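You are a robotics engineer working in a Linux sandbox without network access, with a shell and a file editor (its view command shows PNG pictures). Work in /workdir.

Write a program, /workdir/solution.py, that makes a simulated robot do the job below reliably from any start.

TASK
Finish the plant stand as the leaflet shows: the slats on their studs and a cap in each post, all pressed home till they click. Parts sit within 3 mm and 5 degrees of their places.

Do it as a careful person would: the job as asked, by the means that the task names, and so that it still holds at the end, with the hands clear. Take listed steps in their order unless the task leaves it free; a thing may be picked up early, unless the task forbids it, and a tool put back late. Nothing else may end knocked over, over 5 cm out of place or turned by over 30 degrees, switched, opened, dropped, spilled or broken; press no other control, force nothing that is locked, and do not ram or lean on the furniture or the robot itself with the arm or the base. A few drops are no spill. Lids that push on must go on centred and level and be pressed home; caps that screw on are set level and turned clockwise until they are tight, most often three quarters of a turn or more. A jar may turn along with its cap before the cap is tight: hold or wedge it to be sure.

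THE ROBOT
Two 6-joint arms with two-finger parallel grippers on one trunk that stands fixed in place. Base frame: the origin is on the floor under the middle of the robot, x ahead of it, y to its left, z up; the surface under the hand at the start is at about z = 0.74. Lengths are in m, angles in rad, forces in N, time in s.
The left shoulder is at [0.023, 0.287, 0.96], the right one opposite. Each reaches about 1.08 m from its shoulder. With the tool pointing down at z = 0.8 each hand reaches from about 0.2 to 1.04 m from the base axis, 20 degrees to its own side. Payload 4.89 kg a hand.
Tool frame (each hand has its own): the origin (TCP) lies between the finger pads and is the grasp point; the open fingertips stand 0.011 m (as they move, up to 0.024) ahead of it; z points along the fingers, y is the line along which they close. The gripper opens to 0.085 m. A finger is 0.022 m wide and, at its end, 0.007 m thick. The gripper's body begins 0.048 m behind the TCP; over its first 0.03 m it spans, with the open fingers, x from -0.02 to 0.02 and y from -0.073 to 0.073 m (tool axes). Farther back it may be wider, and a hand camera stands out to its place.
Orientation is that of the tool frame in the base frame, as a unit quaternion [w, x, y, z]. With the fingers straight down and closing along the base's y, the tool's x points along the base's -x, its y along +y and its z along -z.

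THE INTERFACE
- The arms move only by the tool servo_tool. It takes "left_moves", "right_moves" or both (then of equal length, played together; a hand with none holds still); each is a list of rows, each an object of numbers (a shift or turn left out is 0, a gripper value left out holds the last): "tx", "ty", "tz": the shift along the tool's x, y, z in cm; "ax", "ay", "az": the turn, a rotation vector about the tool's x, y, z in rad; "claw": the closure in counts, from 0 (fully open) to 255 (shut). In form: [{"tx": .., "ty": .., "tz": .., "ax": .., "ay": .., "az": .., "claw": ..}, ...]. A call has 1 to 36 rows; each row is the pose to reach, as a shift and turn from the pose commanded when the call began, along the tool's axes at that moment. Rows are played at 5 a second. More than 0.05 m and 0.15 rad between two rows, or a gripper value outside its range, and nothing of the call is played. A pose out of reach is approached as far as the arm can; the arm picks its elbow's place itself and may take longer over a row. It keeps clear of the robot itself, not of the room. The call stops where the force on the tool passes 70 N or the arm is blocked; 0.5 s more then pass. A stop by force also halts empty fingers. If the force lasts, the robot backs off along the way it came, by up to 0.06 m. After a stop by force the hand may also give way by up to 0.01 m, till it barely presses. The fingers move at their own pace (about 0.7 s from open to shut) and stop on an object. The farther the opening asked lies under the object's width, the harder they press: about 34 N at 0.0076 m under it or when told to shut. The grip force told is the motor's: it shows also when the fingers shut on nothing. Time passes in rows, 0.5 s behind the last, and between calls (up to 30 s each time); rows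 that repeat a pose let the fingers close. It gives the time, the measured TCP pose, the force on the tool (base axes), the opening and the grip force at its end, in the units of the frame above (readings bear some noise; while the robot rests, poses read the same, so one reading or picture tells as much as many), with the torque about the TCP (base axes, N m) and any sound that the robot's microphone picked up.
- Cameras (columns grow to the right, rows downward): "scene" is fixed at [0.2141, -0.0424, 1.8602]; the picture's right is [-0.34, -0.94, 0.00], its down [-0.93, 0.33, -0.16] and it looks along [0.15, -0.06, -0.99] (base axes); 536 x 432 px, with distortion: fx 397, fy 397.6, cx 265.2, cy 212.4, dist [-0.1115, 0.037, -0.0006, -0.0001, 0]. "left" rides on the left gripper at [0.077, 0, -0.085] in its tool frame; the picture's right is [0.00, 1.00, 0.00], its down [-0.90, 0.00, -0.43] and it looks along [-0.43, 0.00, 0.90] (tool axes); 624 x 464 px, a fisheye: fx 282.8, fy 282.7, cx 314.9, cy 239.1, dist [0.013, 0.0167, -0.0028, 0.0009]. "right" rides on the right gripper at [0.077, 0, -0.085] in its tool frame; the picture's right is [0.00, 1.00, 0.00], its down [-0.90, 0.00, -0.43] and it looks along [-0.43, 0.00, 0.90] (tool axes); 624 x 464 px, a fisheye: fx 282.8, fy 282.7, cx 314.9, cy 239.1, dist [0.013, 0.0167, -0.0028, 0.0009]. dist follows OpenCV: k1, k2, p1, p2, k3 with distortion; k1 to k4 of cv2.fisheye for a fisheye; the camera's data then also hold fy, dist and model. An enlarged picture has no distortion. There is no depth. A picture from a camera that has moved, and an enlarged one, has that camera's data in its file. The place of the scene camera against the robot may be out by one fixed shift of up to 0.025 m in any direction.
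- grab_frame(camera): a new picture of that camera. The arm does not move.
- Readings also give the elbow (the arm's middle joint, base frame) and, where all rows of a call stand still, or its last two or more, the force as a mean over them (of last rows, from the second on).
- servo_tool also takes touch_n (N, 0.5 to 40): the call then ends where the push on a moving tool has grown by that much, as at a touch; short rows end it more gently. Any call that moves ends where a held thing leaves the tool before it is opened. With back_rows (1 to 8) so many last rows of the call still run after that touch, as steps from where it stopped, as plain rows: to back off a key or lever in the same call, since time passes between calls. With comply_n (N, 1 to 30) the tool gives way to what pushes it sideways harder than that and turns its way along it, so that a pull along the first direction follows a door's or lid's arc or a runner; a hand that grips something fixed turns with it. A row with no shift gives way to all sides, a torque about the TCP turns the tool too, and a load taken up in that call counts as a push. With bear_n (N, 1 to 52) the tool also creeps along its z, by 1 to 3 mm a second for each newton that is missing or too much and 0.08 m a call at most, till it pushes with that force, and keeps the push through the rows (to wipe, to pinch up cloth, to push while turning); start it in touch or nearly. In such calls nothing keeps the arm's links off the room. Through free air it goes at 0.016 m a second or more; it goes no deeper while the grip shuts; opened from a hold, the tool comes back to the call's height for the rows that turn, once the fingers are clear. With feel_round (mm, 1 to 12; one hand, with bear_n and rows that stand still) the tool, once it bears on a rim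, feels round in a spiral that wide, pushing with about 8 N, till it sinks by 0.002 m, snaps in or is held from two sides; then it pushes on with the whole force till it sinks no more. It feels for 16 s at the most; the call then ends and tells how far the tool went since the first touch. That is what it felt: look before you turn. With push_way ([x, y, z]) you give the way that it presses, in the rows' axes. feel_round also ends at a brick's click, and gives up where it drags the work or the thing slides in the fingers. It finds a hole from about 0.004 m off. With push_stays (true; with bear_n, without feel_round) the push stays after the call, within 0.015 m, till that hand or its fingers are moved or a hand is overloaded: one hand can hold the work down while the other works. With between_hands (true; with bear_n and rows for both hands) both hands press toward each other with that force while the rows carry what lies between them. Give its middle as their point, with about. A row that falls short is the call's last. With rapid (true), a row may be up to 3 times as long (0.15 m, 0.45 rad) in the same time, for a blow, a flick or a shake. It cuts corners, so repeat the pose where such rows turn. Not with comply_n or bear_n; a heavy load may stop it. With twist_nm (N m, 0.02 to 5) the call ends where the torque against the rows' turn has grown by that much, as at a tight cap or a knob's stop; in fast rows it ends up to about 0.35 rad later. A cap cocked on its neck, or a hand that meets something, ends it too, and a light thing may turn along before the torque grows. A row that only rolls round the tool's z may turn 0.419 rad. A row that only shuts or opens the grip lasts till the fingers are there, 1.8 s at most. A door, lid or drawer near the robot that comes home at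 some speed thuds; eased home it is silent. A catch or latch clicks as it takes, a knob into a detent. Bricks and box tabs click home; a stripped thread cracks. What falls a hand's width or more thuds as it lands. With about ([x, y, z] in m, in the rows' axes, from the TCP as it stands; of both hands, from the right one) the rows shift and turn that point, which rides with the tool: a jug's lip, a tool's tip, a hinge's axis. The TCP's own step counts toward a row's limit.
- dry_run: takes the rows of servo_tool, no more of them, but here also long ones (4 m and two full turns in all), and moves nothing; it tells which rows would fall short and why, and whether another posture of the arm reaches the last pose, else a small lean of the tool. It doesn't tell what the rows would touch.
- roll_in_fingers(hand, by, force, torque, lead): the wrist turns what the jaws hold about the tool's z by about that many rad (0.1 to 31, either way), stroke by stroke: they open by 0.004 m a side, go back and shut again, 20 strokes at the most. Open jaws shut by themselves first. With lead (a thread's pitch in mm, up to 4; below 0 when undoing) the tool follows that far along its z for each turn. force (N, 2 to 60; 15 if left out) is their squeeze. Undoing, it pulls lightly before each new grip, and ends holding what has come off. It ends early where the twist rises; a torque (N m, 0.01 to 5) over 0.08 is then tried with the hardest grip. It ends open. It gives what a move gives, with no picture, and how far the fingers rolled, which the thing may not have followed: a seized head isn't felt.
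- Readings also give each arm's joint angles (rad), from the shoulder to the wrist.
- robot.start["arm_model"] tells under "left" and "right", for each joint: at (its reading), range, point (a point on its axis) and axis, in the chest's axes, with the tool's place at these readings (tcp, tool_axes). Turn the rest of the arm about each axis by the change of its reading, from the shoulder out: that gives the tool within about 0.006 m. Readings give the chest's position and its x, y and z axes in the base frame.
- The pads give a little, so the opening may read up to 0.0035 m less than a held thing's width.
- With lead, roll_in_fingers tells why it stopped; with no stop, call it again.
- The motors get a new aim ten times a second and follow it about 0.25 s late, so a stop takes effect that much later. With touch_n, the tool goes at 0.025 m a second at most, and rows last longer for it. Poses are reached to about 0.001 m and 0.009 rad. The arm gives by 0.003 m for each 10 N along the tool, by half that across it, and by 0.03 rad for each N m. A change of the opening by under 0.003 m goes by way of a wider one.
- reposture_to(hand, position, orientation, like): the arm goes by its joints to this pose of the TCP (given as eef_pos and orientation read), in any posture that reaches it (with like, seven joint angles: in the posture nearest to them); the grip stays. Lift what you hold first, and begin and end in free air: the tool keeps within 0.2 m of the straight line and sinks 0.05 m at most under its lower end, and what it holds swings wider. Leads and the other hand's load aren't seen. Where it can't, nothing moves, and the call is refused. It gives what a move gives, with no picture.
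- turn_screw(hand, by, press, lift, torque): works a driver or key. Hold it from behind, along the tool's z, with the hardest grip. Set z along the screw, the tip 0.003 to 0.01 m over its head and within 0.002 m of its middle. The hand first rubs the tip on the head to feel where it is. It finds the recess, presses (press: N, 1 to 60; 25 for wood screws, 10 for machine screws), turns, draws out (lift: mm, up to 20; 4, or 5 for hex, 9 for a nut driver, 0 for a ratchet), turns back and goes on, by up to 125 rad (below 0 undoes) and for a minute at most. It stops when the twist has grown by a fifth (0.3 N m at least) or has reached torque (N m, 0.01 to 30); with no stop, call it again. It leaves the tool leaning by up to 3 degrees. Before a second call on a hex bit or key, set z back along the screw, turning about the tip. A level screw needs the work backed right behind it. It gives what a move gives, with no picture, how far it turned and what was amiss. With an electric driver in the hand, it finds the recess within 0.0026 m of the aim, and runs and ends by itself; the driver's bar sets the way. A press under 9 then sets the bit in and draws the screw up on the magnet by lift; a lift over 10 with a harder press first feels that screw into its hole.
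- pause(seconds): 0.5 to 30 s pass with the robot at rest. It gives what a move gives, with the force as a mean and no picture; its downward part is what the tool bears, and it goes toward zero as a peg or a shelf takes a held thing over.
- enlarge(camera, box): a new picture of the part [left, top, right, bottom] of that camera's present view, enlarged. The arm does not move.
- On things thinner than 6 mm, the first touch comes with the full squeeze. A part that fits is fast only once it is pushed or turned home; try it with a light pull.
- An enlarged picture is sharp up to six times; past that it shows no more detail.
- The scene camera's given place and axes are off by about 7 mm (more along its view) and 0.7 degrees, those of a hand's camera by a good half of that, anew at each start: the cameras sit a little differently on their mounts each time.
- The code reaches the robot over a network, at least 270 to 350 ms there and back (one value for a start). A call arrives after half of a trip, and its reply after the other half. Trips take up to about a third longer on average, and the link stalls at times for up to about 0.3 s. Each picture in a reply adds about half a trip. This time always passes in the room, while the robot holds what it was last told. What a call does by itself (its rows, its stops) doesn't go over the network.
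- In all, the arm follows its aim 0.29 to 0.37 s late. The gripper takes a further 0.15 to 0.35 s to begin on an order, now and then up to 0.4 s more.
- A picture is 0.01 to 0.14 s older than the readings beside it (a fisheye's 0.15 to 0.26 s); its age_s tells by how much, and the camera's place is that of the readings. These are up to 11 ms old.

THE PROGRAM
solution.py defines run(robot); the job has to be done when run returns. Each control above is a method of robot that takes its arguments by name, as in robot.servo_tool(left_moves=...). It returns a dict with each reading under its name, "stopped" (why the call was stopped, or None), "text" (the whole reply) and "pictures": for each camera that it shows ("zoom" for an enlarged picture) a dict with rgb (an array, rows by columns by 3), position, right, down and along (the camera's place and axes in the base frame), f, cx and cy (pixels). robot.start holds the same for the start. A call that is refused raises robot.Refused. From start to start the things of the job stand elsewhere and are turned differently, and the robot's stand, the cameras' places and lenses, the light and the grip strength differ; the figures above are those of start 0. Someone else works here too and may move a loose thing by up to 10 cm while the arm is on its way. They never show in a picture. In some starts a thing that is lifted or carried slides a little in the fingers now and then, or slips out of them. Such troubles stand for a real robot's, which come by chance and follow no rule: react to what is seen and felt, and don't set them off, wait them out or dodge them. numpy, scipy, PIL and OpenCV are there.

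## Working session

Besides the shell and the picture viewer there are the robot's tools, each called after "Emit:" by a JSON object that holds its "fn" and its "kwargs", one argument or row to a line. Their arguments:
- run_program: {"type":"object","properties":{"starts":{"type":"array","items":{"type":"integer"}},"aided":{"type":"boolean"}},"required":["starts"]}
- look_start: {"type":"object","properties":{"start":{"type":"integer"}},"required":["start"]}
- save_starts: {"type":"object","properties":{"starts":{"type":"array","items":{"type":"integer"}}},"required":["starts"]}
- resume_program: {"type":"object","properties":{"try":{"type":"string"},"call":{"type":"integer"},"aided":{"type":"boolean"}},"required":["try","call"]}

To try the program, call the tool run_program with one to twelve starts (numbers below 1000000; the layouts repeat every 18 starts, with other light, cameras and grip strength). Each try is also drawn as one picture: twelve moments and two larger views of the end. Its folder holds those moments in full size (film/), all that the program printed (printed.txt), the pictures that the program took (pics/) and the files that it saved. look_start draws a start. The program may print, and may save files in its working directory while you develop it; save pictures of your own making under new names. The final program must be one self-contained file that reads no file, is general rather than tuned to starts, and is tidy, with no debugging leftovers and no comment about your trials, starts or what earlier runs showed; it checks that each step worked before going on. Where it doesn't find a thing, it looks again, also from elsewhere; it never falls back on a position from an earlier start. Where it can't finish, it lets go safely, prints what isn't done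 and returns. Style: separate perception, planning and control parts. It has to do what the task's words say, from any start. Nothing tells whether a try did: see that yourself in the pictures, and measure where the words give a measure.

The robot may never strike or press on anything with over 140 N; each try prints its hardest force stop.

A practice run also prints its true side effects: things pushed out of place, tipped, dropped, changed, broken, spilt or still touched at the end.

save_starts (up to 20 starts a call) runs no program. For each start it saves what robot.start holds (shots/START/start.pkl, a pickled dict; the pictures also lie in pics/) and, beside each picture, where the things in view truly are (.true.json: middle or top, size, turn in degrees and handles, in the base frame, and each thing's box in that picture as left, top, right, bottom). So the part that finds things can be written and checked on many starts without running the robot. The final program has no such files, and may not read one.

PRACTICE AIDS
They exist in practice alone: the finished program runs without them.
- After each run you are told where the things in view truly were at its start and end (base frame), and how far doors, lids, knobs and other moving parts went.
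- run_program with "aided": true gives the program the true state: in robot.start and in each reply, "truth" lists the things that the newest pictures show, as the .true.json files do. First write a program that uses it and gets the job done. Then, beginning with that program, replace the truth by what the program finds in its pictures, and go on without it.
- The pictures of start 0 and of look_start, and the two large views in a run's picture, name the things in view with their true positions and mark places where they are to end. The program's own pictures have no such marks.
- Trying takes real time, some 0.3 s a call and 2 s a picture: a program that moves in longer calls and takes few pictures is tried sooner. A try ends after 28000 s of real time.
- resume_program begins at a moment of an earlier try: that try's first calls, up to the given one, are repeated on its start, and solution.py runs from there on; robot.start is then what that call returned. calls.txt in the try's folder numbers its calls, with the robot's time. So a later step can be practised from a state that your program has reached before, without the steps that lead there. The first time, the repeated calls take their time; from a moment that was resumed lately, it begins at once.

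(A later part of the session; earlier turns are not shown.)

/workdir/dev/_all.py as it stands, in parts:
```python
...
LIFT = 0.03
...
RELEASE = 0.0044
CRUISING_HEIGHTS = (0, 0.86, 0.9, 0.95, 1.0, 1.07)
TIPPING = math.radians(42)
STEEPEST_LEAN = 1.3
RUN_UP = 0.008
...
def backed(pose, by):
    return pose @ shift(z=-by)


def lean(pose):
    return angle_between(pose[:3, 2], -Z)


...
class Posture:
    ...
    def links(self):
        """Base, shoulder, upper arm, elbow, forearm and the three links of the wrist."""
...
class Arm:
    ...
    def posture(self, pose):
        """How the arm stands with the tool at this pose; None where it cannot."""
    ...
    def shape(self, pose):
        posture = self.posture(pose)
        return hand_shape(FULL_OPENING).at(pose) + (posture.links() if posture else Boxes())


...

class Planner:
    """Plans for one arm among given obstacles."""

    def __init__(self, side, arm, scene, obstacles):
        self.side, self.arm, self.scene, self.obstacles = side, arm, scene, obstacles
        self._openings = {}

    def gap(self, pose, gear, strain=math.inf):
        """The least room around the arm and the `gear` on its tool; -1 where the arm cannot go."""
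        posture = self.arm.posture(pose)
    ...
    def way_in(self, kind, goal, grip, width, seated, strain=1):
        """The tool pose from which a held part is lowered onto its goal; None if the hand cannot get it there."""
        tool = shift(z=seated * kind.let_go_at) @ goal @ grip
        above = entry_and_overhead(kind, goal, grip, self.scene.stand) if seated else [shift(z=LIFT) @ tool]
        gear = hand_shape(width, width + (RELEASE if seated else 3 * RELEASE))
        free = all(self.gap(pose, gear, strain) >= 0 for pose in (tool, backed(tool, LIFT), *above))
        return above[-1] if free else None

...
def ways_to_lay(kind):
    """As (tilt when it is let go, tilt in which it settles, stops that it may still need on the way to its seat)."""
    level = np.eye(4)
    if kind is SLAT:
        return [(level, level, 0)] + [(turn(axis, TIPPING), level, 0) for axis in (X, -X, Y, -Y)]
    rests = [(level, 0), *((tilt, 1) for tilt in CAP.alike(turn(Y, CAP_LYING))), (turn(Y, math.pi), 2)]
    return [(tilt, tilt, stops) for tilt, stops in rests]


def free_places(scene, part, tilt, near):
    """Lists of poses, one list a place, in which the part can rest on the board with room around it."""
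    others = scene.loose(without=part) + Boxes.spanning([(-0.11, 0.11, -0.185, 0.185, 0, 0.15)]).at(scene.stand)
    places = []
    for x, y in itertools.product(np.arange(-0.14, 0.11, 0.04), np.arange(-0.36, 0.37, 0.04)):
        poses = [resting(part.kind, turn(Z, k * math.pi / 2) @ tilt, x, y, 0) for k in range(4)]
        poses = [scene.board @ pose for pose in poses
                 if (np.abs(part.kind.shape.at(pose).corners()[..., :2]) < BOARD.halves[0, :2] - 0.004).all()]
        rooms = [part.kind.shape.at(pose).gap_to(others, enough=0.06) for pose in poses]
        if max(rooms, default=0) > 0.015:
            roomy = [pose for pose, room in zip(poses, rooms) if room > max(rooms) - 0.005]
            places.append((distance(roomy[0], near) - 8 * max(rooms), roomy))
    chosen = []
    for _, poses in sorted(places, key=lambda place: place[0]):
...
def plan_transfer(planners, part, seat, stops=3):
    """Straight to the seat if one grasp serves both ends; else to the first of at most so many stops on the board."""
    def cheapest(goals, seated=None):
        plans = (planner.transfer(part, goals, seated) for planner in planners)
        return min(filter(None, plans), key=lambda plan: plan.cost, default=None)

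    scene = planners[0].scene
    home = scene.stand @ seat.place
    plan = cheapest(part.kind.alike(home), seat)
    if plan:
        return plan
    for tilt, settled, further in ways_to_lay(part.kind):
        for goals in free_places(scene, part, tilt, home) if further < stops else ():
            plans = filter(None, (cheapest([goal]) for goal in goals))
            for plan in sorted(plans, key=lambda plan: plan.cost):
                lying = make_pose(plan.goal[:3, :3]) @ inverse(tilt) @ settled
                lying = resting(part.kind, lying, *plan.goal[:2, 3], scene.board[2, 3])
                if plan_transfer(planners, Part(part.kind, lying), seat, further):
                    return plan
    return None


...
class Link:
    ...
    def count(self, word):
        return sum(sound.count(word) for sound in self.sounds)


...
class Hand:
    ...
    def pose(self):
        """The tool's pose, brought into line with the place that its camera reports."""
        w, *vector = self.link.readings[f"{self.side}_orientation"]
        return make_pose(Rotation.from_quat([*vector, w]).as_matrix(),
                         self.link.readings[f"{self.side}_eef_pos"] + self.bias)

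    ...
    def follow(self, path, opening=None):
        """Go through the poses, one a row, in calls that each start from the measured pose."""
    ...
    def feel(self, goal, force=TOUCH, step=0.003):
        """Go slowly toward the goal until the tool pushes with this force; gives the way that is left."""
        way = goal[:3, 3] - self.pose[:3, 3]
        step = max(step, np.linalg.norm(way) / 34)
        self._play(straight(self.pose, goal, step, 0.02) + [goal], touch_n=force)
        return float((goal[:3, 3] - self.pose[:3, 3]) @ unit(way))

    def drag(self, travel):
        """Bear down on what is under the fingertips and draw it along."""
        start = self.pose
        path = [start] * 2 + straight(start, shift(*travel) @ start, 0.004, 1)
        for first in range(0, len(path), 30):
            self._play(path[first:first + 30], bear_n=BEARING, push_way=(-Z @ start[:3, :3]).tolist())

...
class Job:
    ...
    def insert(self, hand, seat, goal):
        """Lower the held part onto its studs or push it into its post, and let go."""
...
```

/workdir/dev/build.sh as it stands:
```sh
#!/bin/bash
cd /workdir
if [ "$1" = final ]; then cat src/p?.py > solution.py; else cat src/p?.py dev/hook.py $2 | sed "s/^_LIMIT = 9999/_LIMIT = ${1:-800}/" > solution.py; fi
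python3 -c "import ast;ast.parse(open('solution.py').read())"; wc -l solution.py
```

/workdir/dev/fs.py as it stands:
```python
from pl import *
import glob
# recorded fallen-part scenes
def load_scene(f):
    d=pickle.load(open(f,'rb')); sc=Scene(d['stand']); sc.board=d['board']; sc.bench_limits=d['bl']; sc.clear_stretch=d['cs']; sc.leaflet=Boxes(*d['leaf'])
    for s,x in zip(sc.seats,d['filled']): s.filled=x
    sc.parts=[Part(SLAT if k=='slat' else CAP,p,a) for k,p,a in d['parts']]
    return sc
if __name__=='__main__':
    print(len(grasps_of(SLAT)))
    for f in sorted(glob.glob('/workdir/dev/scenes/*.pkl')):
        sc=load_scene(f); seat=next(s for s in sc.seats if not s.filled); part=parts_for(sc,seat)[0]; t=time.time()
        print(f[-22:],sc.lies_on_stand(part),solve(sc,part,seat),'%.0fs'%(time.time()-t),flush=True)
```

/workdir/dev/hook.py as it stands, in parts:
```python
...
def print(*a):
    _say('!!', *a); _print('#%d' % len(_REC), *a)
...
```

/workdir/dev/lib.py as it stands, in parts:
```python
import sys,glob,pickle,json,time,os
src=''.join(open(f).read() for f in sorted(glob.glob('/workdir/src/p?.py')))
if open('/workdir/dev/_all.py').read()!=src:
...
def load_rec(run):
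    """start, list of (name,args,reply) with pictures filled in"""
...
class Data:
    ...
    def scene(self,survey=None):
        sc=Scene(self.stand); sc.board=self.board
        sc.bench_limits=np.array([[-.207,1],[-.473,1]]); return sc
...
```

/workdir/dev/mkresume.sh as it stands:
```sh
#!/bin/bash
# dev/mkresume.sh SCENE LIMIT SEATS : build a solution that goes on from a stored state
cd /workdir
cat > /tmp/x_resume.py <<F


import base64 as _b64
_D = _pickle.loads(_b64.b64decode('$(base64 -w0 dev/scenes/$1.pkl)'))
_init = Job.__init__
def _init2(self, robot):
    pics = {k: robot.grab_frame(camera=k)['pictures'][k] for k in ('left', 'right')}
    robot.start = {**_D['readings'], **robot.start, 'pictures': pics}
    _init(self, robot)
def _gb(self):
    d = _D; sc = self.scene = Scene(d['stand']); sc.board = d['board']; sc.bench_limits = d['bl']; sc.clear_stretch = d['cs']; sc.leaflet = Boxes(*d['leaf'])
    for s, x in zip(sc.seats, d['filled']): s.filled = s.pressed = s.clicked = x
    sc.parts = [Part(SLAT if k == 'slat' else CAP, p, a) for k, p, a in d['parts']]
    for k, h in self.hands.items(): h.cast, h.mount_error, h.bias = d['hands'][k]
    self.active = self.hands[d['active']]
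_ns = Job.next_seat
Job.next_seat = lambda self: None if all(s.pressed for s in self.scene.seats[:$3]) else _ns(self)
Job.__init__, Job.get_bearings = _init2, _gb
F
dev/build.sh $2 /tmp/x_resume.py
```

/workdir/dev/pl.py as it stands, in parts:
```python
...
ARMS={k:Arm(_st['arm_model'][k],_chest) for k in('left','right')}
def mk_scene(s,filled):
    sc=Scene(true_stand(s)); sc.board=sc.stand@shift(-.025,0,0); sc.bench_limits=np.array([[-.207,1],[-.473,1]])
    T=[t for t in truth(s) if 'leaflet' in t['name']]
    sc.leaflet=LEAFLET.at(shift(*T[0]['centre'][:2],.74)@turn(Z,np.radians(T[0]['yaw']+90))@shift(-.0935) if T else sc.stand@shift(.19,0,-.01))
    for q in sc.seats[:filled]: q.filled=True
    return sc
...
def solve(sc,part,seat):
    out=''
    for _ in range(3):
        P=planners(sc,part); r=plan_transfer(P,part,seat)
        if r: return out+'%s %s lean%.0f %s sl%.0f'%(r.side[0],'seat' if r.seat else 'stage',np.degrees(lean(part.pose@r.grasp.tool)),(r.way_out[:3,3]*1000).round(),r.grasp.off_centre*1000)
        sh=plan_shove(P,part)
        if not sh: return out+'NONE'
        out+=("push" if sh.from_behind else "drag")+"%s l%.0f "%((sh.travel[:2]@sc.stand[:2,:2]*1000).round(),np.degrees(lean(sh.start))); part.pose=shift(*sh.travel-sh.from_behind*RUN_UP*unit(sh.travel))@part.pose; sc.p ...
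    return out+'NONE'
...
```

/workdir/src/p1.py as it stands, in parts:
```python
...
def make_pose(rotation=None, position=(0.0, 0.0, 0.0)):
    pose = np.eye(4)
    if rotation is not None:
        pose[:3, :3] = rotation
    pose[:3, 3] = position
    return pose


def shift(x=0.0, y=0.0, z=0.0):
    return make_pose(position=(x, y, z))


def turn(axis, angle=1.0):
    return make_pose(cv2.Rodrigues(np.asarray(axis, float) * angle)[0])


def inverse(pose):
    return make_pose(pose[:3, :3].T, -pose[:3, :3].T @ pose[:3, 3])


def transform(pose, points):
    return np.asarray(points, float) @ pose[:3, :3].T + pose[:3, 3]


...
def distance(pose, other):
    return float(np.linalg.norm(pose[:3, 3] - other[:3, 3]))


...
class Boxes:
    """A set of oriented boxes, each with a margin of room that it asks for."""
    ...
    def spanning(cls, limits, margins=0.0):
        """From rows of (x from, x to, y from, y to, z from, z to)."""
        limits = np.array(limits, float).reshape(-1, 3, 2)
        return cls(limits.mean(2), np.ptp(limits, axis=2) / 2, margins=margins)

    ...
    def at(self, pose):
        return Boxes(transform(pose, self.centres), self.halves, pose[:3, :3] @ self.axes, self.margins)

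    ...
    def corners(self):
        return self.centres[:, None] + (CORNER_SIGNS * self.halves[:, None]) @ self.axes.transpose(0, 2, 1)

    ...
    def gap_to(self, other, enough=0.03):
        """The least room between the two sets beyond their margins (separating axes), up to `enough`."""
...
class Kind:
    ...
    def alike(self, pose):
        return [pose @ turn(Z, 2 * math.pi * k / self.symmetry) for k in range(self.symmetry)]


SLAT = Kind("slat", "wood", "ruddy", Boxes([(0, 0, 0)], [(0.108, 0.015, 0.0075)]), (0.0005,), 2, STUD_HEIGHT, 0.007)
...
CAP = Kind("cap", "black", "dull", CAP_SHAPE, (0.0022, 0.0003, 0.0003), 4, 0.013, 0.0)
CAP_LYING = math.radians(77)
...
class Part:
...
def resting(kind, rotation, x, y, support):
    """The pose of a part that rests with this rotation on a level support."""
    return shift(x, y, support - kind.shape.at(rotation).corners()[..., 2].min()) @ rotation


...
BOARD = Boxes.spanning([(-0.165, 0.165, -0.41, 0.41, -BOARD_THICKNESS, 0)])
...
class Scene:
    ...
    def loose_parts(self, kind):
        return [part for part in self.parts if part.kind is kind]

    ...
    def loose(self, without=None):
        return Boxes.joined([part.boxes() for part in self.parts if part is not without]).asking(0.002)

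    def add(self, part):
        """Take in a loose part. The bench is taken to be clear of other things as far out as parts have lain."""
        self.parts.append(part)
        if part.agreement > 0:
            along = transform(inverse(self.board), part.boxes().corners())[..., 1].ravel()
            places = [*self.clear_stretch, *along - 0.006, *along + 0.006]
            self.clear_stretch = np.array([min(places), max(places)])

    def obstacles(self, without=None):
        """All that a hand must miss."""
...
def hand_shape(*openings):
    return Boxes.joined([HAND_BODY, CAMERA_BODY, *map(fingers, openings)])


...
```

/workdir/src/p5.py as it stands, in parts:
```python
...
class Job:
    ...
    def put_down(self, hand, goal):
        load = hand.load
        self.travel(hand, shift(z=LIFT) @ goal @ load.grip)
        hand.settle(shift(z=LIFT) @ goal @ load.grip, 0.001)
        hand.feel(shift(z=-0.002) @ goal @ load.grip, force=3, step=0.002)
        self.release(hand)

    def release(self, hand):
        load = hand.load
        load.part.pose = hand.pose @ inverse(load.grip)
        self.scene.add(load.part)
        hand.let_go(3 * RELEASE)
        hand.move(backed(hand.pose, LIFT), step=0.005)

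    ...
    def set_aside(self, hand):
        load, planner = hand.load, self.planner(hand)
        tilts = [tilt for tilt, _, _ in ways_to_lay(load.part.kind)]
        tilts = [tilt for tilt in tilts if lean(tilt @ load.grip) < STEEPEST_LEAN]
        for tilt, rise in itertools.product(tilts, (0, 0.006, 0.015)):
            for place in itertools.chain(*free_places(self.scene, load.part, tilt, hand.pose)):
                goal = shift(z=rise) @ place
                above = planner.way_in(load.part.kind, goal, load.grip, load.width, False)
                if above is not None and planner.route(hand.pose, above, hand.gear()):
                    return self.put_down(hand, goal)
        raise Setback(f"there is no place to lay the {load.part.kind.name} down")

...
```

```bash
cd /workdir; grep "plan_\|!!\|heard\|feel\|measure_part    slat\|set_open\|measure_held" runs/021_start6/log.txt | cut -c1-170 | awk '!s[$0]++' | head -70
```

```text
#5 measure_part    slat [ 659.6 -135.1  827.4] ag0.93/0.00 n203 [ 659.4 -135.1] z827.2 tilt138 err[-0.6 -0.1 -0.8] yaw157/58 tilt138/138 
#5 plan_transfer === high slat 3 right stage[ 519.7 -294.9] lean48/49 open37 cost4.49 (8s)
#10 feel   F5 left0.1 off[-0.8 -0.2 -0.4] f[ 0.   0.  -0.2] 
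#11 set_opening   0.0 -> 15.5 f[2.3 0.3 1.3] 
#12 measure_held ag0.58/0.00 n62 d[ -42.9   -0.1   -5.8   -0.4 -356.5   -0.4] err[25.3 34.8  4. ] yaw-178/59 tilt138/138 
#13 feel   F8 left0.3 off[-0.2 -0.8 -0.4] f[ 0.   0.1 -0.7] 
#16 feel   F3 left0.7 off[-0.2 -0.1  0.7] f[-0.9 -0.6  0.8] 
#17 set_opening   28.0 -> 28.3 f[-0.1  1.  -0.5] 
      #18 1050.8 ['heard: thud, thud, thud']
#23 measure_part    slat [ 520.1 -294.9  826.1] ag0.24/0.35 n308 [ 535.7 -309.1] z860.7 tilt85 err[ 58.7 -14.1 103.7] yaw127/47 tilt85/180 
#25 measure_part    slat [ 520.1 -294.9  826.1] ag0.32/0.00 n390 [ 509.9 -300.5] z831.8 tilt133 err[32.9 -5.5 74.8] yaw124/47 tilt133/180 
#28 measure_part    slat [ 520.1 -294.9  826.1] ag0.25/0.00 n598 [ 509.  -301.1] z826.9 tilt82 err[32.  -6.1 69.9] yaw128/47 tilt82/180 
#28 measure_part    slat [ 476.2 -296.4  756.7] ag0.79/0.00 n520 [ 476.  -295.4] z756.8 tilt180 err[-1.  -0.4 -0.2] yaw-43/47 tilt180/180 
#33 measure_part    slat [ 476.  -295.4  756.8] ag0.90/0.00 n260 [ 476.2 -295.2] z756.6 tilt180 err[-0.8 -0.2 -0.4] yaw-43/47 tilt180/180 
#33 plan_transfer === high slat 3 right stage[ 406.5 -294.9] lean66/72 open52 cost5.96 
#36 feel   F5 left29.4 off[-19.6  18.6  11.5] f[-0.1 -0.2  0.4] 
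!! high slat 3: the fingers met something on their way to the slat
#42 measure_part    slat [ 477.6 -295.6  756.6] ag0.91/0.00 n260 [ 476.1 -295.2] z756.5 tilt180 err[-0.9 -0.2 -0.5] yaw-43/47 tilt180/180 
#42 plan_transfer === high slat 3 None 
#42 plan_shove right behindFalse travel[ 22.  -20.4   0. ] lean0 (5s)
#45 feel   F3 left-0.4 off[-0.1 -0.1 -0.4] f[-0.5  0.5  0.3] 
#46 feel   F2 left6.4 off[ 0.1 -0.1  6.4] f[ 0.  -0.7  0.4] 
#54 measure_part    slat [ 498.  -315.5  756.5] ag0.40/0.00 n260 [ 491.6 -311.9] z756.4 tilt180 err[ 10.6 -10.9  -0.6] yaw-43/47 tilt180/180 
#56 measure_part    slat [ 498.  -315.5  756.5] ag0.65/0.00 n534 [ 480.1 -301.2] z756.5 tilt0 err[-0.9 -0.2 -0.5] yaw-43/47 tilt0/180 
#59 measure_part    slat [ 498.  -315.5  756.5] ag0.33/0.00 n520 [ 490.6 -311. ] z756.4 tilt180 err[  9.6 -10.   -0.6] yaw-43/47 tilt180/180 
#59 measure_part    slat [ 481.  -301.4  756.7] ag0.84/0.00 n520 [ 480.1 -301.3] z756.6 tilt180 err[-0.9 -0.3 -0.4] yaw-43/47 tilt180/180 
#64 measure_part    slat [ 480.1 -301.3  756.6] ag0.88/0.00 n260 [ 480.2 -301.1] z756.5 tilt180 err[-0.8 -0.1 -0.5] yaw-43/47 tilt180/180 
#64 plan_transfer === high slat 3 None 
#64 plan_shove right behindFalse travel[ 22.  -20.4   0. ] lean0 (5s)
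#67 feel   F3 left0.9 off[-1.  -0.5  0.9] f[-0.5 -0.4  0.1] 
#68 feel   F2 left6.7 off[-0.8 -0.1  6.7] f[-0.3  0.4 -0.1] 
#76 measure_part    slat [ 501.7 -321.1  756.5] ag0.87/0.00 n260 [ 489.  -310.1] z756.4 tilt180 err[-1.  -0.1 -0.6] yaw-43/47 tilt180/180 
#76 plan_transfer === high slat 3 None 
#76 plan_shove right behindFalse travel[ 22.  -20.4   0. ] lean0 (6s)
#80 feel   F3 left-0.3 off[-0.   0.  -0.3] f[-0.6 -0.2  1.5] 
#81 feel   F2 left6.7 off[-0.   0.   6.7] f[ 0.9 -0.5  0.1] 
#88 measure_part    slat [ 510.8 -330.5  756.4] ag0.48/0.00 n238 [ 514.8 -333.9] z756.6 tilt180 err[ 17.8 -17.9  -0.4] yaw-43/47 tilt180/180 
#91 measure_part    slat [ 510.8 -330.5  756.4] ag0.46/0.00 n368 [ 514.9 -334. ] z756.5 tilt180 err[ 17.9 -18.   -0.5] yaw-43/47 tilt180/180 
#94 measure_part    slat [ 510.8 -330.5  756.4] ag0.44/0.00 n498 [ 509.8 -329. ] z756.3 tilt180 err[ 12.8 -13.   -0.7] yaw-43/47 tilt180/180 
#94 measure_part    slat [ 495.3 -317.8  756.7] ag0.91/0.00 n488 [ 495.8 -316. ] z756.5 tilt180 err[-1.2 -0.  -0.5] yaw-43/47 tilt180/180 
#99 measure_part    slat [ 495.8 -316.   756.5] ag0.92/0.00 n260 [ 495.6 -316.3] z756.3 tilt180 err[-1.4 -0.3 -0.7] yaw-43/47 tilt180/180 
#99 plan_transfer === high slat 3 None 
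#99 plan_shove right behindFalse travel[ 21.9 -20.5   0. ] lean0 (6s)
#102 feel   F3 left0.4 off[0.1 0.2 0.4] f[-0.8  0.   0.6] 
#103 feel   F2 left6.5 off[-0.1  0.1  6.5] f[ 0.7  0.1 -0.6] 
#110 measure_part    slat [ 517.  -336.3  756.3] ag0.45/0.00 n238 [ 515.7 -334.2] z756.5 tilt180 err[ 8.7 -9.2 -0.5] yaw-43/47 tilt180/180 
#113 measure_part    slat [ 517.  -336.3  756.3] ag0.48/0.00 n368 [ 520.3 -338.6] z756.2 tilt180 err[ 13.3 -13.6  -0.8] yaw-43/47 tilt180/180 
#116 measure_part    slat [ 517.  -336.3  756.3] ag0.45/0.00 n498 [ 515.6 -334.4] z756.5 tilt180 err[ 8.6 -9.4 -0.5] yaw-43/47 tilt180/180 
#116 measure_part    slat [ 508.6 -327.8  756.7] ag0.92/0.00 n498 [ 506.4 -325.8] z756.6 tilt180 err[-0.6 -0.8 -0.4] yaw-43/47 tilt180/180 
#121 measure_part    slat [ 506.4 -325.8  756.6] ag0.92/0.00 n260 [ 506.1 -325.9] z756.6 tilt180 err[-0.9 -0.9 -0.4] yaw-43/47 tilt180/180 
#121 plan_transfer === high slat 3 None 
#121 plan_shove right behindFalse travel[ 21.9 -20.5   0. ] lean0 (7s)
#125 feel   F3 left0.7 off[-0.9  0.2  0.7] f[-0.1  0.   0.6] 
#126 feel   F2 left6.8 off[0.1 0.2 6.8] f[-0.1  0.   0.6] 
#133 measure_part    slat [ 527.8 -346.1  756.6] ag0.67/0.00 n238 [ 522.8 -341.8] z755.9 tilt176 err[ 2.8 -3.8 -1.1] yaw-43/47 tilt176/180 
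#136 measure_part    slat [ 527.8 -346.1  756.6] ag0.86/0.00 n368 [ 519.  -338.4] z756.6 tilt180 err[-1.  -0.4 -0.4] yaw-43/47 tilt180/180 
#136 plan_transfer === high slat 3 None 
#136 plan_shove right behindFalse travel[ 21.9 -20.5   0. ] lean0 (7s)
#140 feel   F3 left-0.0 off[-0.1 -0.4 -0. ] f[0.3 0.8 0.4] 
#141 feel   F2 left6.7 off[ 0.  -0.4  6.7] f[0.6 0.2 0.6] 
#148 measure_part    slat [ 540.9 -358.8  756.6] ag0.86/0.00 n238 [ 531.2 -349.4] z756.7 tilt180 err[-0.8 -0.4 -0.3] yaw-43/47 tilt180/180 
#148 plan_transfer === high slat 3 None 
#148 plan_shove right behindFalse travel[ 21.9 -20.5   0. ] lean0 (6s)
#151 feel   F3 left-0.3 off[-0.7 -0.1 -0.3] f[ 0.1 -0.3 -0.7] 
#152 feel   F2 left6.6 off[-0.6 -0.2  6.5] f[-0.2  0.   0.5] 
#160 measure_part    slat [ 552.8 -369.6  756.7] ag0.93/0.00 n260 [ 547.8 -365. ] z756.9 tilt180 err[-0.2  0.  -0.1] yaw-43/47 tilt180/180 
#160 plan_transfer === high slat 3 None 
#160 plan_shove right behindFalse travel[ 21.9 -20.5   0. ] lean0 (6s)
#163 feel   F3 left0.3 off[0.5 0.7 0.3] f[0.3 0.  0.2] 
#164 feel   F2 left6.3 off[0.4 0.1 6.3] f[0.1 1.  0.8] 
```

View /workdir/runs/021_start6/film.png

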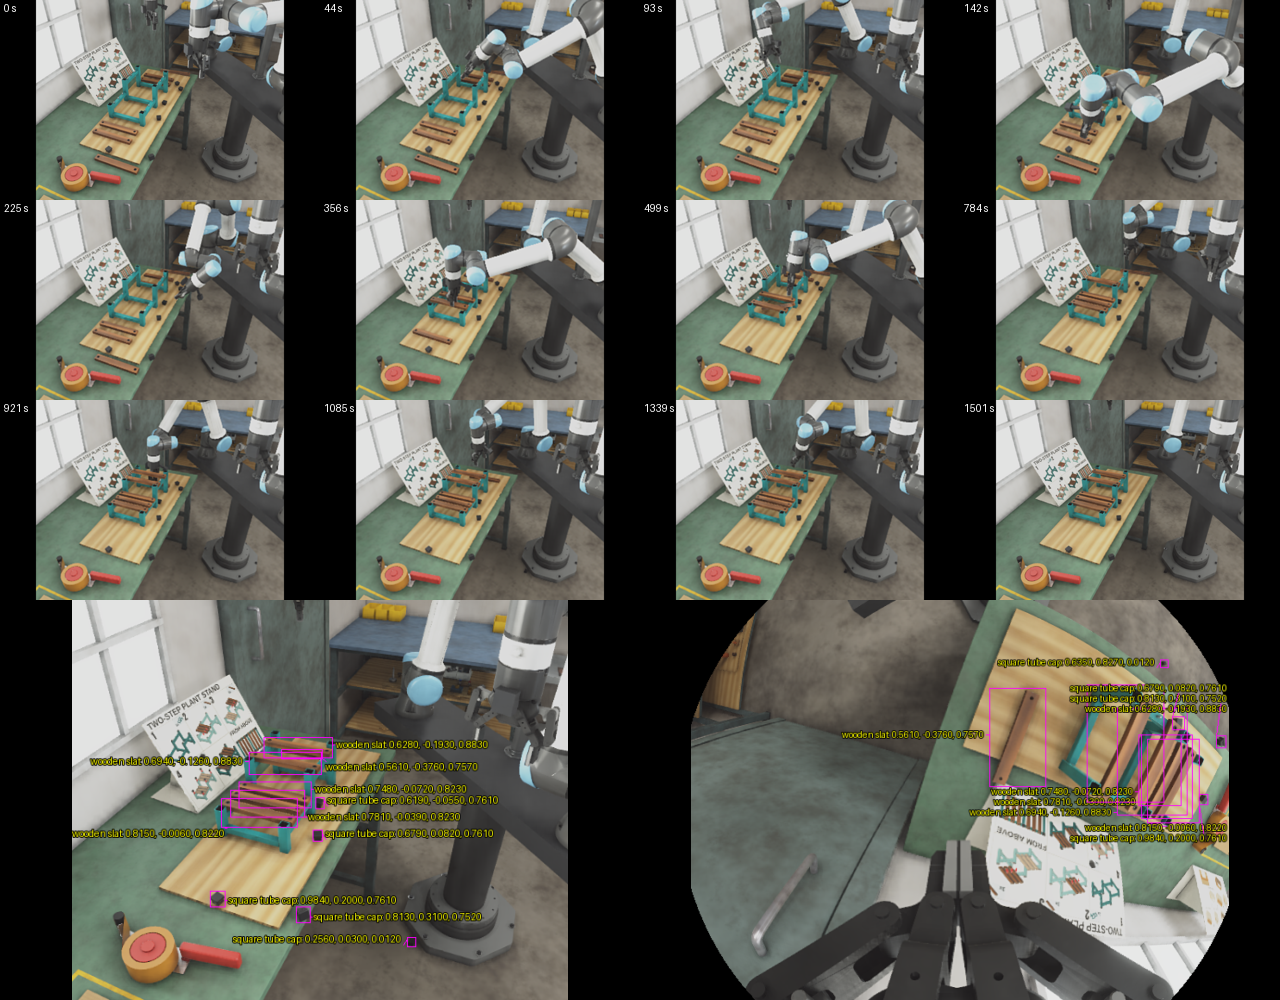

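```bash
cd /workdir; cat > /tmp/t2.py <<'E'
import sys; sys.path.insert(0,'/workdir/dev')
from fs import *
sc=load_scene('/workdir/dev/scenes/019_start6_370.pkl')
st,R=load_rec('021_start6')
for i in (13,14,15,16,17,18,34,35,36):
    n,a,r=R[i-1]
    if 'right_eef_pos' not in r: continue
    T=make_pose(q2R(r['right_orientation']),r['right_eef_pos'])
    print(i,{k:(len(v) if isinstance(v,list) else v) for k,v in a.items()},T[:3,3],'z',T[:3,2].round(2),'x',T[:3,0].round(2),r['right_contact_force'],r['right_ft_torque'],(r['stopped'] or '')[:30])
po=ARMS['right'].posture(T); G=hand_shape(.052).at(T)+po.links()
obs=sc.obstacles(sc.parts[0] if sc.parts[0].kind is SLAT else sc.loose_parts(SLAT)[0])
for k in range(len(G)):
    g=[G[k:k+1].gap_to(obs[j:j+1],.1) for j in range(len(obs))]; j=int(np.argmin(g))
    if g[j]<.03: print(k,G.centres[k],G.halves[k],'gap %.1f'%(g[j]*1000),'obs',j,obs.centres[j],obs.halves[j])
print(po.joints, R[35][2]['right_elbow'], R[35][2]['right_joint angles'])
E
python3 /tmp/t2.py
```

```text
13 {'right_moves': 35, 'touch_n': 8} [ 0.4352 -0.0334  1.0462] z [ 0.57 -0.46 -0.67] x [-0.64 -0.77 -0.02] [0.0, 0.1, -0.7] [0.02, 0.05, 0.03] 
14 {'right_moves': 20} [ 0.3642 -0.2046  1.0709] z [ 0.64 -0.4  -0.66] x [-0.21  0.73 -0.65] [0.3, 0.1, -0.8] [0.06, 0.04, 0.0] 
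15 {'right_moves': 26} [ 0.4496 -0.2313  0.942 ] z [ 0.67 -0.36 -0.65] x [0.58 0.8  0.15] [-0.1, -0.3, 0.0] [0.05, 0.05, 0.03] 
16 {'right_moves': 17, 'touch_n': 3} [ 0.4497 -0.2316  0.911 ] z [ 0.67 -0.36 -0.65] x [0.58 0.8  0.15] [-0.9, -0.6, 0.8] [-0.07, -0.07, 0.06] 
17 {'right_moves': 2} [ 0.4506 -0.2323  0.911 ] z [ 0.66 -0.36 -0.66] x [0.58 0.8  0.15] [-0.1, 1.0, -0.5] [0.03, 0.02, 0.02] 
18 {'right_moves': 8} [ 0.4307 -0.2216  0.9303] z [ 0.67 -0.36 -0.65] x [0.58 0.8  0.14] [0.0, 0.4, -0.9] [0.0, -0.01, 0.0] 
34 {'right_moves': 23} [ 0.3301 -0.1575  0.8108] z [ 0.67 -0.63 -0.4 ] x [ 0.29 -0.28  0.92] [-0.6, 0.7, 1.1] [-0.05, 0.01, 0.0] 
36 {'right_moves': 27, 'touch_n': 5.0} [ 0.3778 -0.2018  0.7821] z [ 0.67 -0.63 -0.4 ] x [ 0.29 -0.27  0.92] [-0.1, -0.2, 0.4] [0.02, -0.02, 0.01] 
3 [ 0.298  -0.127   0.7842] [0.014 0.02  0.021] gap 17.8 obs 1 [ 0.7035 -0.0828  0.4942] [1.    1.5   0.245]
6 [ 0.3586 -0.2243  0.7815] [0.011  0.0035 0.019 ] gap 13.6 obs 0 [ 0.7035 -0.0828  0.7442] [0.168 0.413 0.005]
7 [ 0.3508 -0.2269  0.7832] [0.008  0.0037 0.0168] gap 19.0 obs 0 [ 0.7035 -0.0828  0.7442] [0.168 0.413 0.005]
8 [ 0.3282 -0.2102  0.7954] [0.0195 0.016  0.0168] gap 18.7 obs 0 [ 0.7035 -0.0828  0.7442] [0.168 0.413 0.005]
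9 [ 0.3052 -0.2153  0.8013] [0.014  0.008  0.0297] gap 23.9 obs 0 [ 0.7035 -0.0828  0.7442] [0.168 0.413 0.005]
10 [ 0.399  -0.1812  0.7815] [0.011  0.0035 0.019 ] gap 1.3 obs 45 [ 0.4239 -0.1971  0.7625] [0.0125 0.0125 0.0045]
11 [ 0.4011 -0.1733  0.7832] [0.008  0.0037 0.0168] gap 3.2 obs 45 [ 0.4239 -0.1971  0.7625] [0.0125 0.0125 0.0045]
12 [ 0.3829 -0.1518  0.7955] [0.0195 0.016  0.0168] gap 18.7 obs 0 [ 0.7035 -0.0828  0.7442] [0.168 0.413 0.005]
13 [ 0.3866 -0.1285  0.8013] [0.014  0.008  0.0297] gap 15.3 obs 51 [ 0.4292 -0.1251  0.7567] [0.0125 0.0125 0.0045]
14 [ 0.0602 -0.42    0.9148] [0.115  0.0612 0.0612] gap -9.2 obs 7 [-0.02  0.    0.65] [0.18 0.58 0.15]
(array([ 0.0602, -0.42  ,  0.9598]), array([ 0.2527, -0.2088,  1.2743]), array([ 0.2476, -0.2144,  0.8824]), array([ 0.216 , -0.0502,  0.8794])) [0.2481, -0.2031, 1.2752] [0.831, 0.74, 0.0, 2.424, 3.138, 2.726, -1.543]
```

```bash
cd /workdir; cat > dev/ed.py <<'E'
def sub(f,a,b):
    f='/workdir/src/'+f+'.py'
    s=open(f).read(); assert s.count(a)==1,(f,a,s.count(a)); open(f,'w').write(s.replace(a,b))
E
python3 - <<'E'
import sys; sys.path.insert(0,'/workdir/dev')
from ed import sub
sub('p1','''def inverse(pose):''','''def turn_about(point, axis, angle):
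    return shift(*point) @ turn(axis, angle) @ shift(*-point)


def inverse(pose):''')
sub('p3','''TIPPING = math.radians(42)
''','''TIPPING, UPENDING = math.radians(42), math.radians(62)
''')
sub('p3','''class Planner:
''','''def lowering(kind, pose, grip):
    """The tool poses that lay an upended slat flat about its low end, while it pivots between the pads."""
    slope = -math.asin(pose[2, 0]) if kind is SLAT else 0.0
    if abs(slope) < 0.3:
        return []
    tool, axis = pose @ grip, pose[:3, 1]
    hinge = transform(pose, SLAT.shape.halves[0] * (np.sign(slope), 0, -1))
    pads, upright = transform(tool, 0.015 * Z), math.atan2(np.cross(tool[:3, 2], -Z) @ axis, -tool[2, 2])
    return [shift(*transform(turn_about(hinge, axis, -0.97 * share * slope), pads) - pads)
            @ turn_about(pads, axis, share * upright) @ tool for share in np.arange(1, 25) / 24]


class Planner:
''')
sub('p3','''        gear = hand_shape(width, width + (RELEASE if seated else 3 * RELEASE))
        free = all(self.gap(pose, gear, strain) >= 0 for pose in (tool, backed(tool, LIFT), *above))
''','''        gear, onward = hand_shape(width, width + (RELEASE if seated else 3 * RELEASE)), lowering(kind, goal, grip)
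        if onward and (abs(grip[1, 1]) < 0.9 or grip[0, 3] * goal[2, 0] < 0.04):
            return None
        free = all(self.gap(pose, gear, strain) >= 0 for pose in (tool, backed(tool, LIFT), *above, *onward[::3]))
''')
sub('p3','''    """As (tilt when it is let go, tilt in which it settles, stops that it may still need on the way to its seat)."""
    level = np.eye(4)
    if kind is SLAT:
        return [(level, level, 0)] + [(turn(axis, TIPPING), level, 0) for axis in (X, -X, Y, -Y)]
    rests = [(level, 0), *((tilt, 1) for tilt in CAP.alike(turn(Y, CAP_LYING))), (turn(Y, math.pi), 2)]
    return [(tilt, tilt, stops) for tilt, stops in rests]


def free_places(scene, part, tilt, near):
    """Lists of poses, one list a place, in which the part can rest on the board with room around it."""
    others = scene.loose(without=part) + Boxes.spanning([(-0.11, 0.11, -0.185, 0.185, 0, 0.15)]).at(scene.stand)
    places = []
    for x, y in itertools.product(np.arange(-0.14, 0.11, 0.04), np.arange(-0.36, 0.37, 0.04)):
        poses = [resting(part.kind, turn(Z, k * math.pi / 2) @ tilt, x, y, 0) for k in range(4)]
        poses = [scene.board @ pose for pose in poses
                 if (np.abs(part.kind.shape.at(pose).corners()[..., :2]) < BOARD.halves[0, :2] - 0.004).all()]
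        rooms = [part.kind.shape.at(pose).gap_to(others, enough=0.06) for pose in poses]
        if max(rooms, default=0) > 0.015:
            roomy = [pose for pose, room in zip(poses, rooms) if room > max(rooms) - 0.005]
            places.append((distance(roomy[0], near) - 8 * max(rooms), roomy))
''','''    """As (tilt in which it is set down, tilt in which it settles, stops that it may still need before its seat)."""
    level, upside_down = np.eye(4), turn(Y, math.pi)
    aside = kind.alike(turn(X, math.pi / 2) if kind is SLAT else turn(Y, CAP_LYING))
    settling = [level]
    if kind is SLAT:
        settling += [turn(X, way * TIPPING) for way in (1, -1)]
        settling += [turn_about(way * SLAT.shape.halves[0, 0] * X, Y, way * UPENDING) for way in (1, -1)]
    return ([(tilt, level, 0) for tilt in settling] + [(tilt, tilt, 1) for tilt in aside]
            + [(upside_down, upside_down, 1 if kind is SLAT else 2)])


def free_places(scene, part, tilt, settled, near):
    """Lists of poses, one list a place, in which to set the part down on the board with room around it."""
    others = scene.loose(without=part) + Boxes.spanning([(-0.11, 0.11, -0.185, 0.185, 0, 0.15)]).at(scene.stand)
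    places, kind = [], part.kind
    for x, y in itertools.product(np.arange(-0.14, 0.11, 0.04), np.arange(-0.36, 0.37, 0.04)):
        poses, rooms = [], []
        for yaw in (turn(Z, k * math.pi / 2) for k in range(4)):
            lying = kind.shape.at(resting(kind, yaw @ settled, x, y, 0))
            if (np.abs(lying.corners()[..., :2]) < BOARD.halves[0, :2] - 0.004).all():
                poses.append(scene.board @ resting(kind, yaw @ tilt, x, y, 0))
                rooms.append(lying.at(scene.board).gap_to(others, enough=0.06))
        if max(rooms, default=0) > 0.015:
            roomy = [pose for pose, room in zip(poses, rooms) if room > max(rooms) - 0.005]
            places.append((distance(roomy[0], near) - 8 * max(rooms), roomy))
''')
sub('p3','free_places(scene, part, tilt, home) if','free_places(scene, part, tilt, settled, home) if')
sub('p3','''                lying = make_pose(plan.goal[:3, :3]) @ inverse(tilt) @ settled
                lying = resting(part.kind, lying, *plan.goal[:2, 3], scene.board[2, 3])
''','''                lying = resting(part.kind, plan.goal @ inverse(tilt) @ settled, 0, 0, scene.board[2, 3])
''')
sub('p5','''        tilts = [tilt for tilt, _, _ in ways_to_lay(load.part.kind)]
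        tilts = [tilt for tilt in tilts if lean(tilt @ load.grip) < STEEPEST_LEAN]
        for tilt, rise in itertools.product(tilts, (0, 0.006, 0.015)):
            for place in itertools.chain(*free_places(self.scene, load.part, tilt, hand.pose)):
''','''        ways = [way for way in ways_to_lay(load.part.kind) if lean(way[0] @ load.grip) < STEEPEST_LEAN]
        for (tilt, settled, _), rise in itertools.product(ways, (0, 0.006, 0.015)):
            for place in itertools.chain(*free_places(self.scene, load.part, tilt, settled, hand.pose)):
''')
sub('p5','''        hand.feel(shift(z=-0.002) @ goal @ load.grip, force=3, step=0.002)
        self.release(hand)
''','''        hand.feel(shift(z=-0.002) @ goal @ load.grip, force=3, step=0.002)
        if path := lowering(load.part.kind, hand.pose @ inverse(load.grip), load.grip):
            hand.follow(path)
            load.grip = inverse(SLAT.alike(flat)[0]) @ hand.pose
        self.release(hand)
''')
sub('p4','path = [start] * 2 + straight','path = [start] * 6 + straight')
E
grep -n "def put_down" -A12 src/p5.py
```

```text
252:    def put_down(self, hand, goal):
253-        load = hand.load
254-        self.travel(hand, shift(z=LIFT) @ goal @ load.grip)
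255-        hand.settle(shift(z=LIFT) @ goal @ load.grip, 0.001)
256-        hand.feel(shift(z=-0.002) @ goal @ load.grip, force=3, step=0.002)
257-        if path := lowering(load.part.kind, hand.pose @ inverse(load.grip), load.grip):
258-            hand.follow(path)
259-            load.grip = inverse(SLAT.alike(flat)[0]) @ hand.pose
260-        self.release(hand)
261-
262-    def release(self, hand):
263-        load = hand.load
264-        load.part.pose = hand.pose @ inverse(load.grip)
```

```bash
cd /workdir; python3 - <<'E'
import sys; sys.path.insert(0,'/workdir/dev')
from ed import sub
sub('p3','''    """The tool poses that lay an upended slat flat about its low end, while it pivots between the pads."""
''','''    """The (slat pose, tool pose) that lay an upended slat flat about its low end, as it pivots between the pads."""
''')
sub('p3','''    return [shift(*transform(turn_about(hinge, axis, -0.97 * share * slope), pads) - pads)
            @ turn_about(pads, axis, share * upright) @ tool for share in np.arange(1, 25) / 24]
''','''    swings = [(turn_about(hinge, axis, -0.97 * share * slope), turn_about(pads, axis, share * upright))
              for share in np.arange(1, 25) / 24]
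    return [(swing @ pose, shift(*transform(swing, pads) - pads) @ righting @ tool) for swing, righting in swings]
''')
sub('p3','''        gear, onward = hand_shape(width, width + (RELEASE if seated else 3 * RELEASE)), lowering(kind, goal, grip)
        if onward and (abs(grip[1, 1]) < 0.9 or grip[0, 3] * goal[2, 0] < 0.04):
            return None
        free = all(self.gap(pose, gear, strain) >= 0 for pose in (tool, backed(tool, LIFT), *above, *onward[::3]))
''','''        gear = hand_shape(width, width + (RELEASE if seated else 3 * RELEASE))
        onward = [pose for _, pose in lowering(kind, goal, grip)[::3]]
        if onward and (abs(grip[1, 1]) < 0.9 or grip[0, 3] * goal[2, 0] < 0.04):
            return None
        free = all(self.gap(pose, gear, strain) >= 0 for pose in (tool, backed(tool, LIFT), *above, *onward))
''')
sub('p5','''        if path := lowering(load.part.kind, hand.pose @ inverse(load.grip), load.grip):
            hand.follow(path)
            load.grip = inverse(SLAT.alike(flat)[0]) @ hand.pose
''','''        if steps := lowering(load.part.kind, hand.pose @ inverse(load.grip), load.grip):
            hand.follow([tool for _, tool in steps])
            load.grip = inverse(steps[-1][0]) @ hand.pose
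''')
E
sed -i "s/part.pose@r.grasp.tool)),(r.way_out\[:3,3\]\*1000).round(),r.grasp.off_centre\*1000)/part.pose@r.grasp.tool)),(r.way_out[:3,3]*1000).round(),r.grasp.off_centre*1000)+' give%.0f w%.0f goalz%s'%(np.degrees(lean(r.goal@r.grasp.tool)),r.grasp.width*1000,r.goal[2,:3].round(1))/" dev/pl.py
cat > dev/up.py <<'E'
from pl import *
for s in map(int,sys.argv[1:]):
    for x,y,yaw,n in [(-.025,-.29,5,5),(0,.28,-10,2)]:
        sc=mk_scene(s,n); part=Part(SLAT,sc.stand@resting(SLAT,turn(Z,np.radians(yaw))@turn(Y,np.pi),x,y,0),1); sc.add(part); t=time.time()
        print(s,x,y,solve(sc,part,sc.seats[n]),'%.0fs'%(time.time()-t),flush=True)
E
(python3 dev/fs.py > /tmp/g1.txt 2>&1 &) ; timeout 500 python3 dev/up.py 0 1 2 3 4 6 9 15; cat /tmp/g1.txt
```

```text
0 -0.025 -0.29 drag[-30.  -3.] l0 drag[-30.  -3.] l0 drag[  3. -30.] l0 NONE 111s
0 0 0.28 l stage lean0 [ 0.  0. 30.] sl0 give0 w30 goalz[-0.  0. -1.] 31s
1 -0.025 -0.29 l stage lean60 [ 0.  0. 30.] sl80 give58 w30 goalz[0.9 0.  0.5] 2s
1 0 0.28 l stage lean48 [ 0.  0. 30.] sl80 give70 w30 goalz[0.9 0.  0.5] 2s
2 -0.025 -0.29 r stage lean6 [ 0.  0. 30.] sl0 give6 w30 goalz[-0.  0. -1.] 35s
2 0 0.28 l stage lean0 [ 0.  0. 30.] sl0 give0 w30 goalz[-0.  0. -1.] 26s
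3 -0.025 -0.29 l stage lean48 [ 0.  0. 30.] sl80 give70 w30 goalz[0.9 0.  0.5] 2s
3 0 0.28 r stage lean48 [ 0.  0. 30.] sl80 give70 w30 goalz[0.9 0.  0.5] 2s
4 -0.025 -0.29 drag[-30.  -3.] l0 drag[-30.  -3.] l0 drag[  3. -30.] l0 NONE 113s
4 0 0.28 l stage lean0 [ 0.  0. 30.] sl0 give0 w30 goalz[-0.  0. -1.] 30s
6 -0.025 -0.29 r stage lean48 [ 0.  0. 30.] sl80 give70 w30 goalz[0.9 0.  0.5] 2s
6 0 0.28 l stage lean60 [ 0.  0. 30.] sl80 give58 w30 goalz[0.9 0.  0.5] 1s
9 -0.025 -0.29 r stage lean0 [ 0.  0. 30.] sl0 give0 w30 goalz[-0.  0. -1.] 15s
9 0 0.28 r stage lean0 [ 0.  0. 30.] sl0 give0 w30 goalz[-0.  0. -1.] 13s
15 -0.025 -0.29 l stage lean60 [ 0.  0. 30.] sl80 give58 w30 goalz[0.9 0.  0.5] 2s
15 0 0.28 l stage lean48 [ 0.  0. 30.] sl80 give70 w30 goalz[0.9 0.  0.5] 2s
9904
es/019_start11_305.pkl True r stage lean12 [ 63. -23.  77.] sl80 give36 w30 goalz[0. 0. 1.] 2s
es/019_start20_175.pkl True push[68.  0.] l0 r stage lean53 [ 0.  0. 30.] sl80 give50 w15 goalz[0.  0.7 0.7] 37s
nes/019_start6_370.pkl True r stage lean16 [-139.   60.  136.] sl100 give64 w30 goalz[0.9 0.  0.5] 7s
```

```bash
cd /workdir; dev/mkresume.sh 019_start6_370 300 6; grep -n "def lowering" -A14 src/p3.py
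```

```text
2321 solution.py
206:def lowering(kind, pose, grip):
207-    """The (slat pose, tool pose) that lay an upended slat flat about its low end, as it pivots between the pads."""
208-    slope = -math.asin(pose[2, 0]) if kind is SLAT else 0.0
209-    if abs(slope) < 0.3:
210-        return []
211-    tool, axis = pose @ grip, pose[:3, 1]
212-    hinge = transform(pose, SLAT.shape.halves[0] * (np.sign(slope), 0, -1))
213-    pads, upright = transform(tool, 0.015 * Z), math.atan2(np.cross(tool[:3, 2], -Z) @ axis, -tool[2, 2])
214-    swings = [(turn_about(hinge, axis, -0.97 * share * slope), turn_about(pads, axis, share * upright))
215-              for share in np.arange(1, 25) / 24]
216-    return [(swing @ pose, shift(*transform(swing, pads) - pads) @ righting @ tool) for swing, righting in swings]
217-
218-
219-class Planner:
220-    """Plans for one arm among given obstacles."""
```

Emit:
{"fn": "resume_program", "kwargs": {
  "try": "019_start6",
  "call": 370,
  "aided": true
}}

```text
start 6: the program ran to its end; ended at 1113 s after 50 calls; force stops 0; side effects: none; picture: runs/022_start6/film.png
truly, at the start (base frame, m): wooden slat middle [0.902, 0.067, 0.757], turned -135.0 degrees; wooden slat middle [0.948, 0.113, 0.757], turned -135.0 degrees; wooden slat middle [0.971, 0.285, 0.747], turned 45.0 degrees; wooden slat middle [0.555, -0.279, 0.757], turned -135.0 degrees; wooden slat middle [0.509, -0.325, 0.757], turned -135.0 degrees; wooden slat middle [0.37, -0.349, 0.754], turned 54.0 degrees; square tube cap middle [0.813, 0.31, 0.752], turned -84.0 degrees; square tube cap middle [0.984, 0.2, 0.761], turned 31.0 degrees; square tube cap middle [0.679, 0.082, 0.761], turned -109.0 degrees; square tube cap middle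 [0.438, -0.127, 0.761], turned 31.0 degrees; square tube cap middle [0.431, -0.195, 0.761], turned -162.0 degrees; square tube cap middle [0.595, -0.032, 0.761], turned -50.0 degrees; stand frame middle [0.721, -0.099, 0.823], turned -135.0 degrees; stand leaflet middle [0.856, -0.383, 0.873], turned -141.0 degrees
truly, at the end (base frame, m): wooden slat middle [0.748, -0.072, 0.823], turned -135.0 degrees; wooden slat middle [0.781, -0.039, 0.823], turned -135.0 degrees; wooden slat middle [0.815, -0.006, 0.822], turned 45.0 degrees; wooden slat middle [0.661, -0.159, 0.883], turned -135.0 degrees; wooden slat middle [0.694, -0.126, 0.883], turned -135.0 degrees; wooden slat middle [0.628, -0.193, 0.883], turned 45.0 degrees; square tube cap middle [0.813, 0.31, 0.752], turned -84.0 degrees; square tube cap middle [0.984, 0.2, 0.761], turned 31.0 degrees; square tube cap middle [0.679, 0.082, 0.761], turned -109.0 degrees; square tube cap middle [0.438, -0.127, 0.761], turned 31.0 degrees; square tube cap middle [0.431, -0.195, 0.761], turned -162.0 degrees; square tube cap middle [0.619, -0.055, 0.761], turned -45.0 degrees
#48 Not mounted: cap 1, cap 2, cap 3, cap 4, cap 5, cap 6
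calls 48
```

```bash
cd /workdir; grep "plan_\|!!\|heard\|feel\|measure_part    slat" runs/022_start6/log.txt | cut -c1-150 | awk '!s[$0]++' | head -20; dev/mkresume.sh 019_start20_175 300 3
```

```text
#5 measure_part    slat [ 659.6 -135.1  827.4] ag0.96/0.00 n203 [ 659.4 -134.8] z827.1 tilt138 err[-0.6  0.2 -0.9] yaw157/58 tilt138/138 
#5 plan_transfer === high slat 3 right stage[ 503.6 -392. ] lean16/64 open52 cost4.74 (8s)
#9 feel   F5 left-0.5 off[ 0.1 -0.1 -0.5] f[-0.2 -0.2 -0.4] 
#12 feel   F8 left-0.6 off[-1.2 -0.3 -0.2] f[ 0.3 -0.2  0.8] 
#17 feel   F3 left2.0 off[ 0.5 -0.6  2. ] f[ 1.2  0.6 -0.6] 
#26 measure_part    slat [ 459.  -347.6  760.1] ag0.87/1.00 n356 [ 461.2 -349.9] z756.5 tilt0 err[-0.8 -0.9 -0.5] yaw135/-135 tilt0/0 
#26 plan_transfer === high slat 3 right seat lean0/0 open52 cost0.13 
#30 feel   F5 left0.3 off[ 0.6 -0.   0.3] f[ 0.2 -0.2  0. ] 
#33 feel   F8 left0.2 off[-0.1 -0.3 -0.2] f[ 0.  -0.8 -1.9] 
#40 feel   F5 left-0.3 off[-1.   0.4 -0.3] f[ 0.1  1.4 -1.3] 
#45 feel   F5 left-0.2 off[-0.2  0.9 -0.2] f[-0.4 -0.1  0. ] 
      #46 1106.3 ['heard: snap']
#46 feel   F20 left17.6 off[ 0.3  0.  17.6] f[0.2 0.3 0.2] 
!! Not mounted: cap 1, cap 2, cap 3, cap 4, cap 5, cap 6
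2321 solution.py
```

Emit:
{"fn": "resume_program", "kwargs": {
  "try": "019_start20",
  "call": 175,
  "aided": true
}}

```text
start 20: the program ran to its end; ended at 716 s after 73 calls; force stops 0; side effects: none; picture: runs/023_start20/film.png
truly, at the start (base frame, m): wooden slat middle [0.54, 0.235, 0.757], turned -90.0 degrees; wooden slat middle [0.59, 0.3, 0.757], turned -96.0 degrees; wooden slat middle [0.54, 0.365, 0.757], turned -90.0 degrees; wooden slat middle [0.54, -0.255, 0.757], turned -90.0 degrees; wooden slat middle [0.54, -0.32, 0.757], turned -90.0 degrees; wooden slat middle [0.54, -0.385, 0.757], turned -90.0 degrees; square tube cap middle [0.574, 0.433, 0.751], turned 89.0 degrees; square tube cap middle [0.352, 0.319, 0.761], turned -70.0 degrees; square tube cap middle [0.371, 0.428, 0.752], turned 9.0 degrees; square tube cap middle [0.31, -0.122, 0.752], turned 92.0 degrees; square tube cap middle [0.57, -0.459, 0.751], turned -107.0 degrees; square tube cap middle [0.621, -0.435, 0.751], turned -151.0 degrees; stand leaflet middle [0.826, -0.05, 0.873], turned -81.0 degrees; stand frame middle [0.53, -0.01, 0.823], turned -90.0 degrees; stand parts board middle [0.505, -0.01, 0.745], turned -90.0 degrees; red tape gun middle [0.514, 0.564, 0.769], turned 10.0 degrees
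truly, at the end (base frame, m): wooden slat middle [0.556, 0.206, 0.757], turned -92.0 degrees; wooden slat middle [0.53, 0.028, 0.823], turned -90.0 degrees; wooden slat middle [0.53, 0.122, 0.823], turned -90.0 degrees; wooden slat middle [0.53, 0.075, 0.823], turned 90.0 degrees; wooden slat middle [0.54, -0.32, 0.757], turned -90.0 degrees; wooden slat middle [0.54, -0.385, 0.757], turned -90.0 degrees; square tube cap middle [0.574, 0.433, 0.751], turned 89.0 degrees; square tube cap middle [0.352, 0.319, 0.761], turned -70.0 degrees; square tube cap middle [0.371, 0.428, 0.752], turned 9.0 degrees; square tube cap middle [0.31, -0.122, 0.752], turned 92.0 degrees; square tube cap middle [0.57, -0.459, 0.751], turned -107.0 degrees; square tube cap middle [0.621, -0.435, 0.751], turned -151.0 degrees; red tape gun middle [0.514, 0.564, 0.769], turned 10.0 degrees
truly, parts that move: fittings carton right top flap turns from 90 (shut) to 0 (open) degrees: -0 at the start, -0 to -0 on the way, -0 at the end; fittings carton right wall turns from 90 (shut) to 0 (open) degrees: 2 at the start, 2 to 2 on the way, 2 at the end
#71 Not mounted: high slat 1, high slat 2, high slat 3, cap 1, cap 2, cap 3, cap 4, cap 5, cap 6
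calls 71
```

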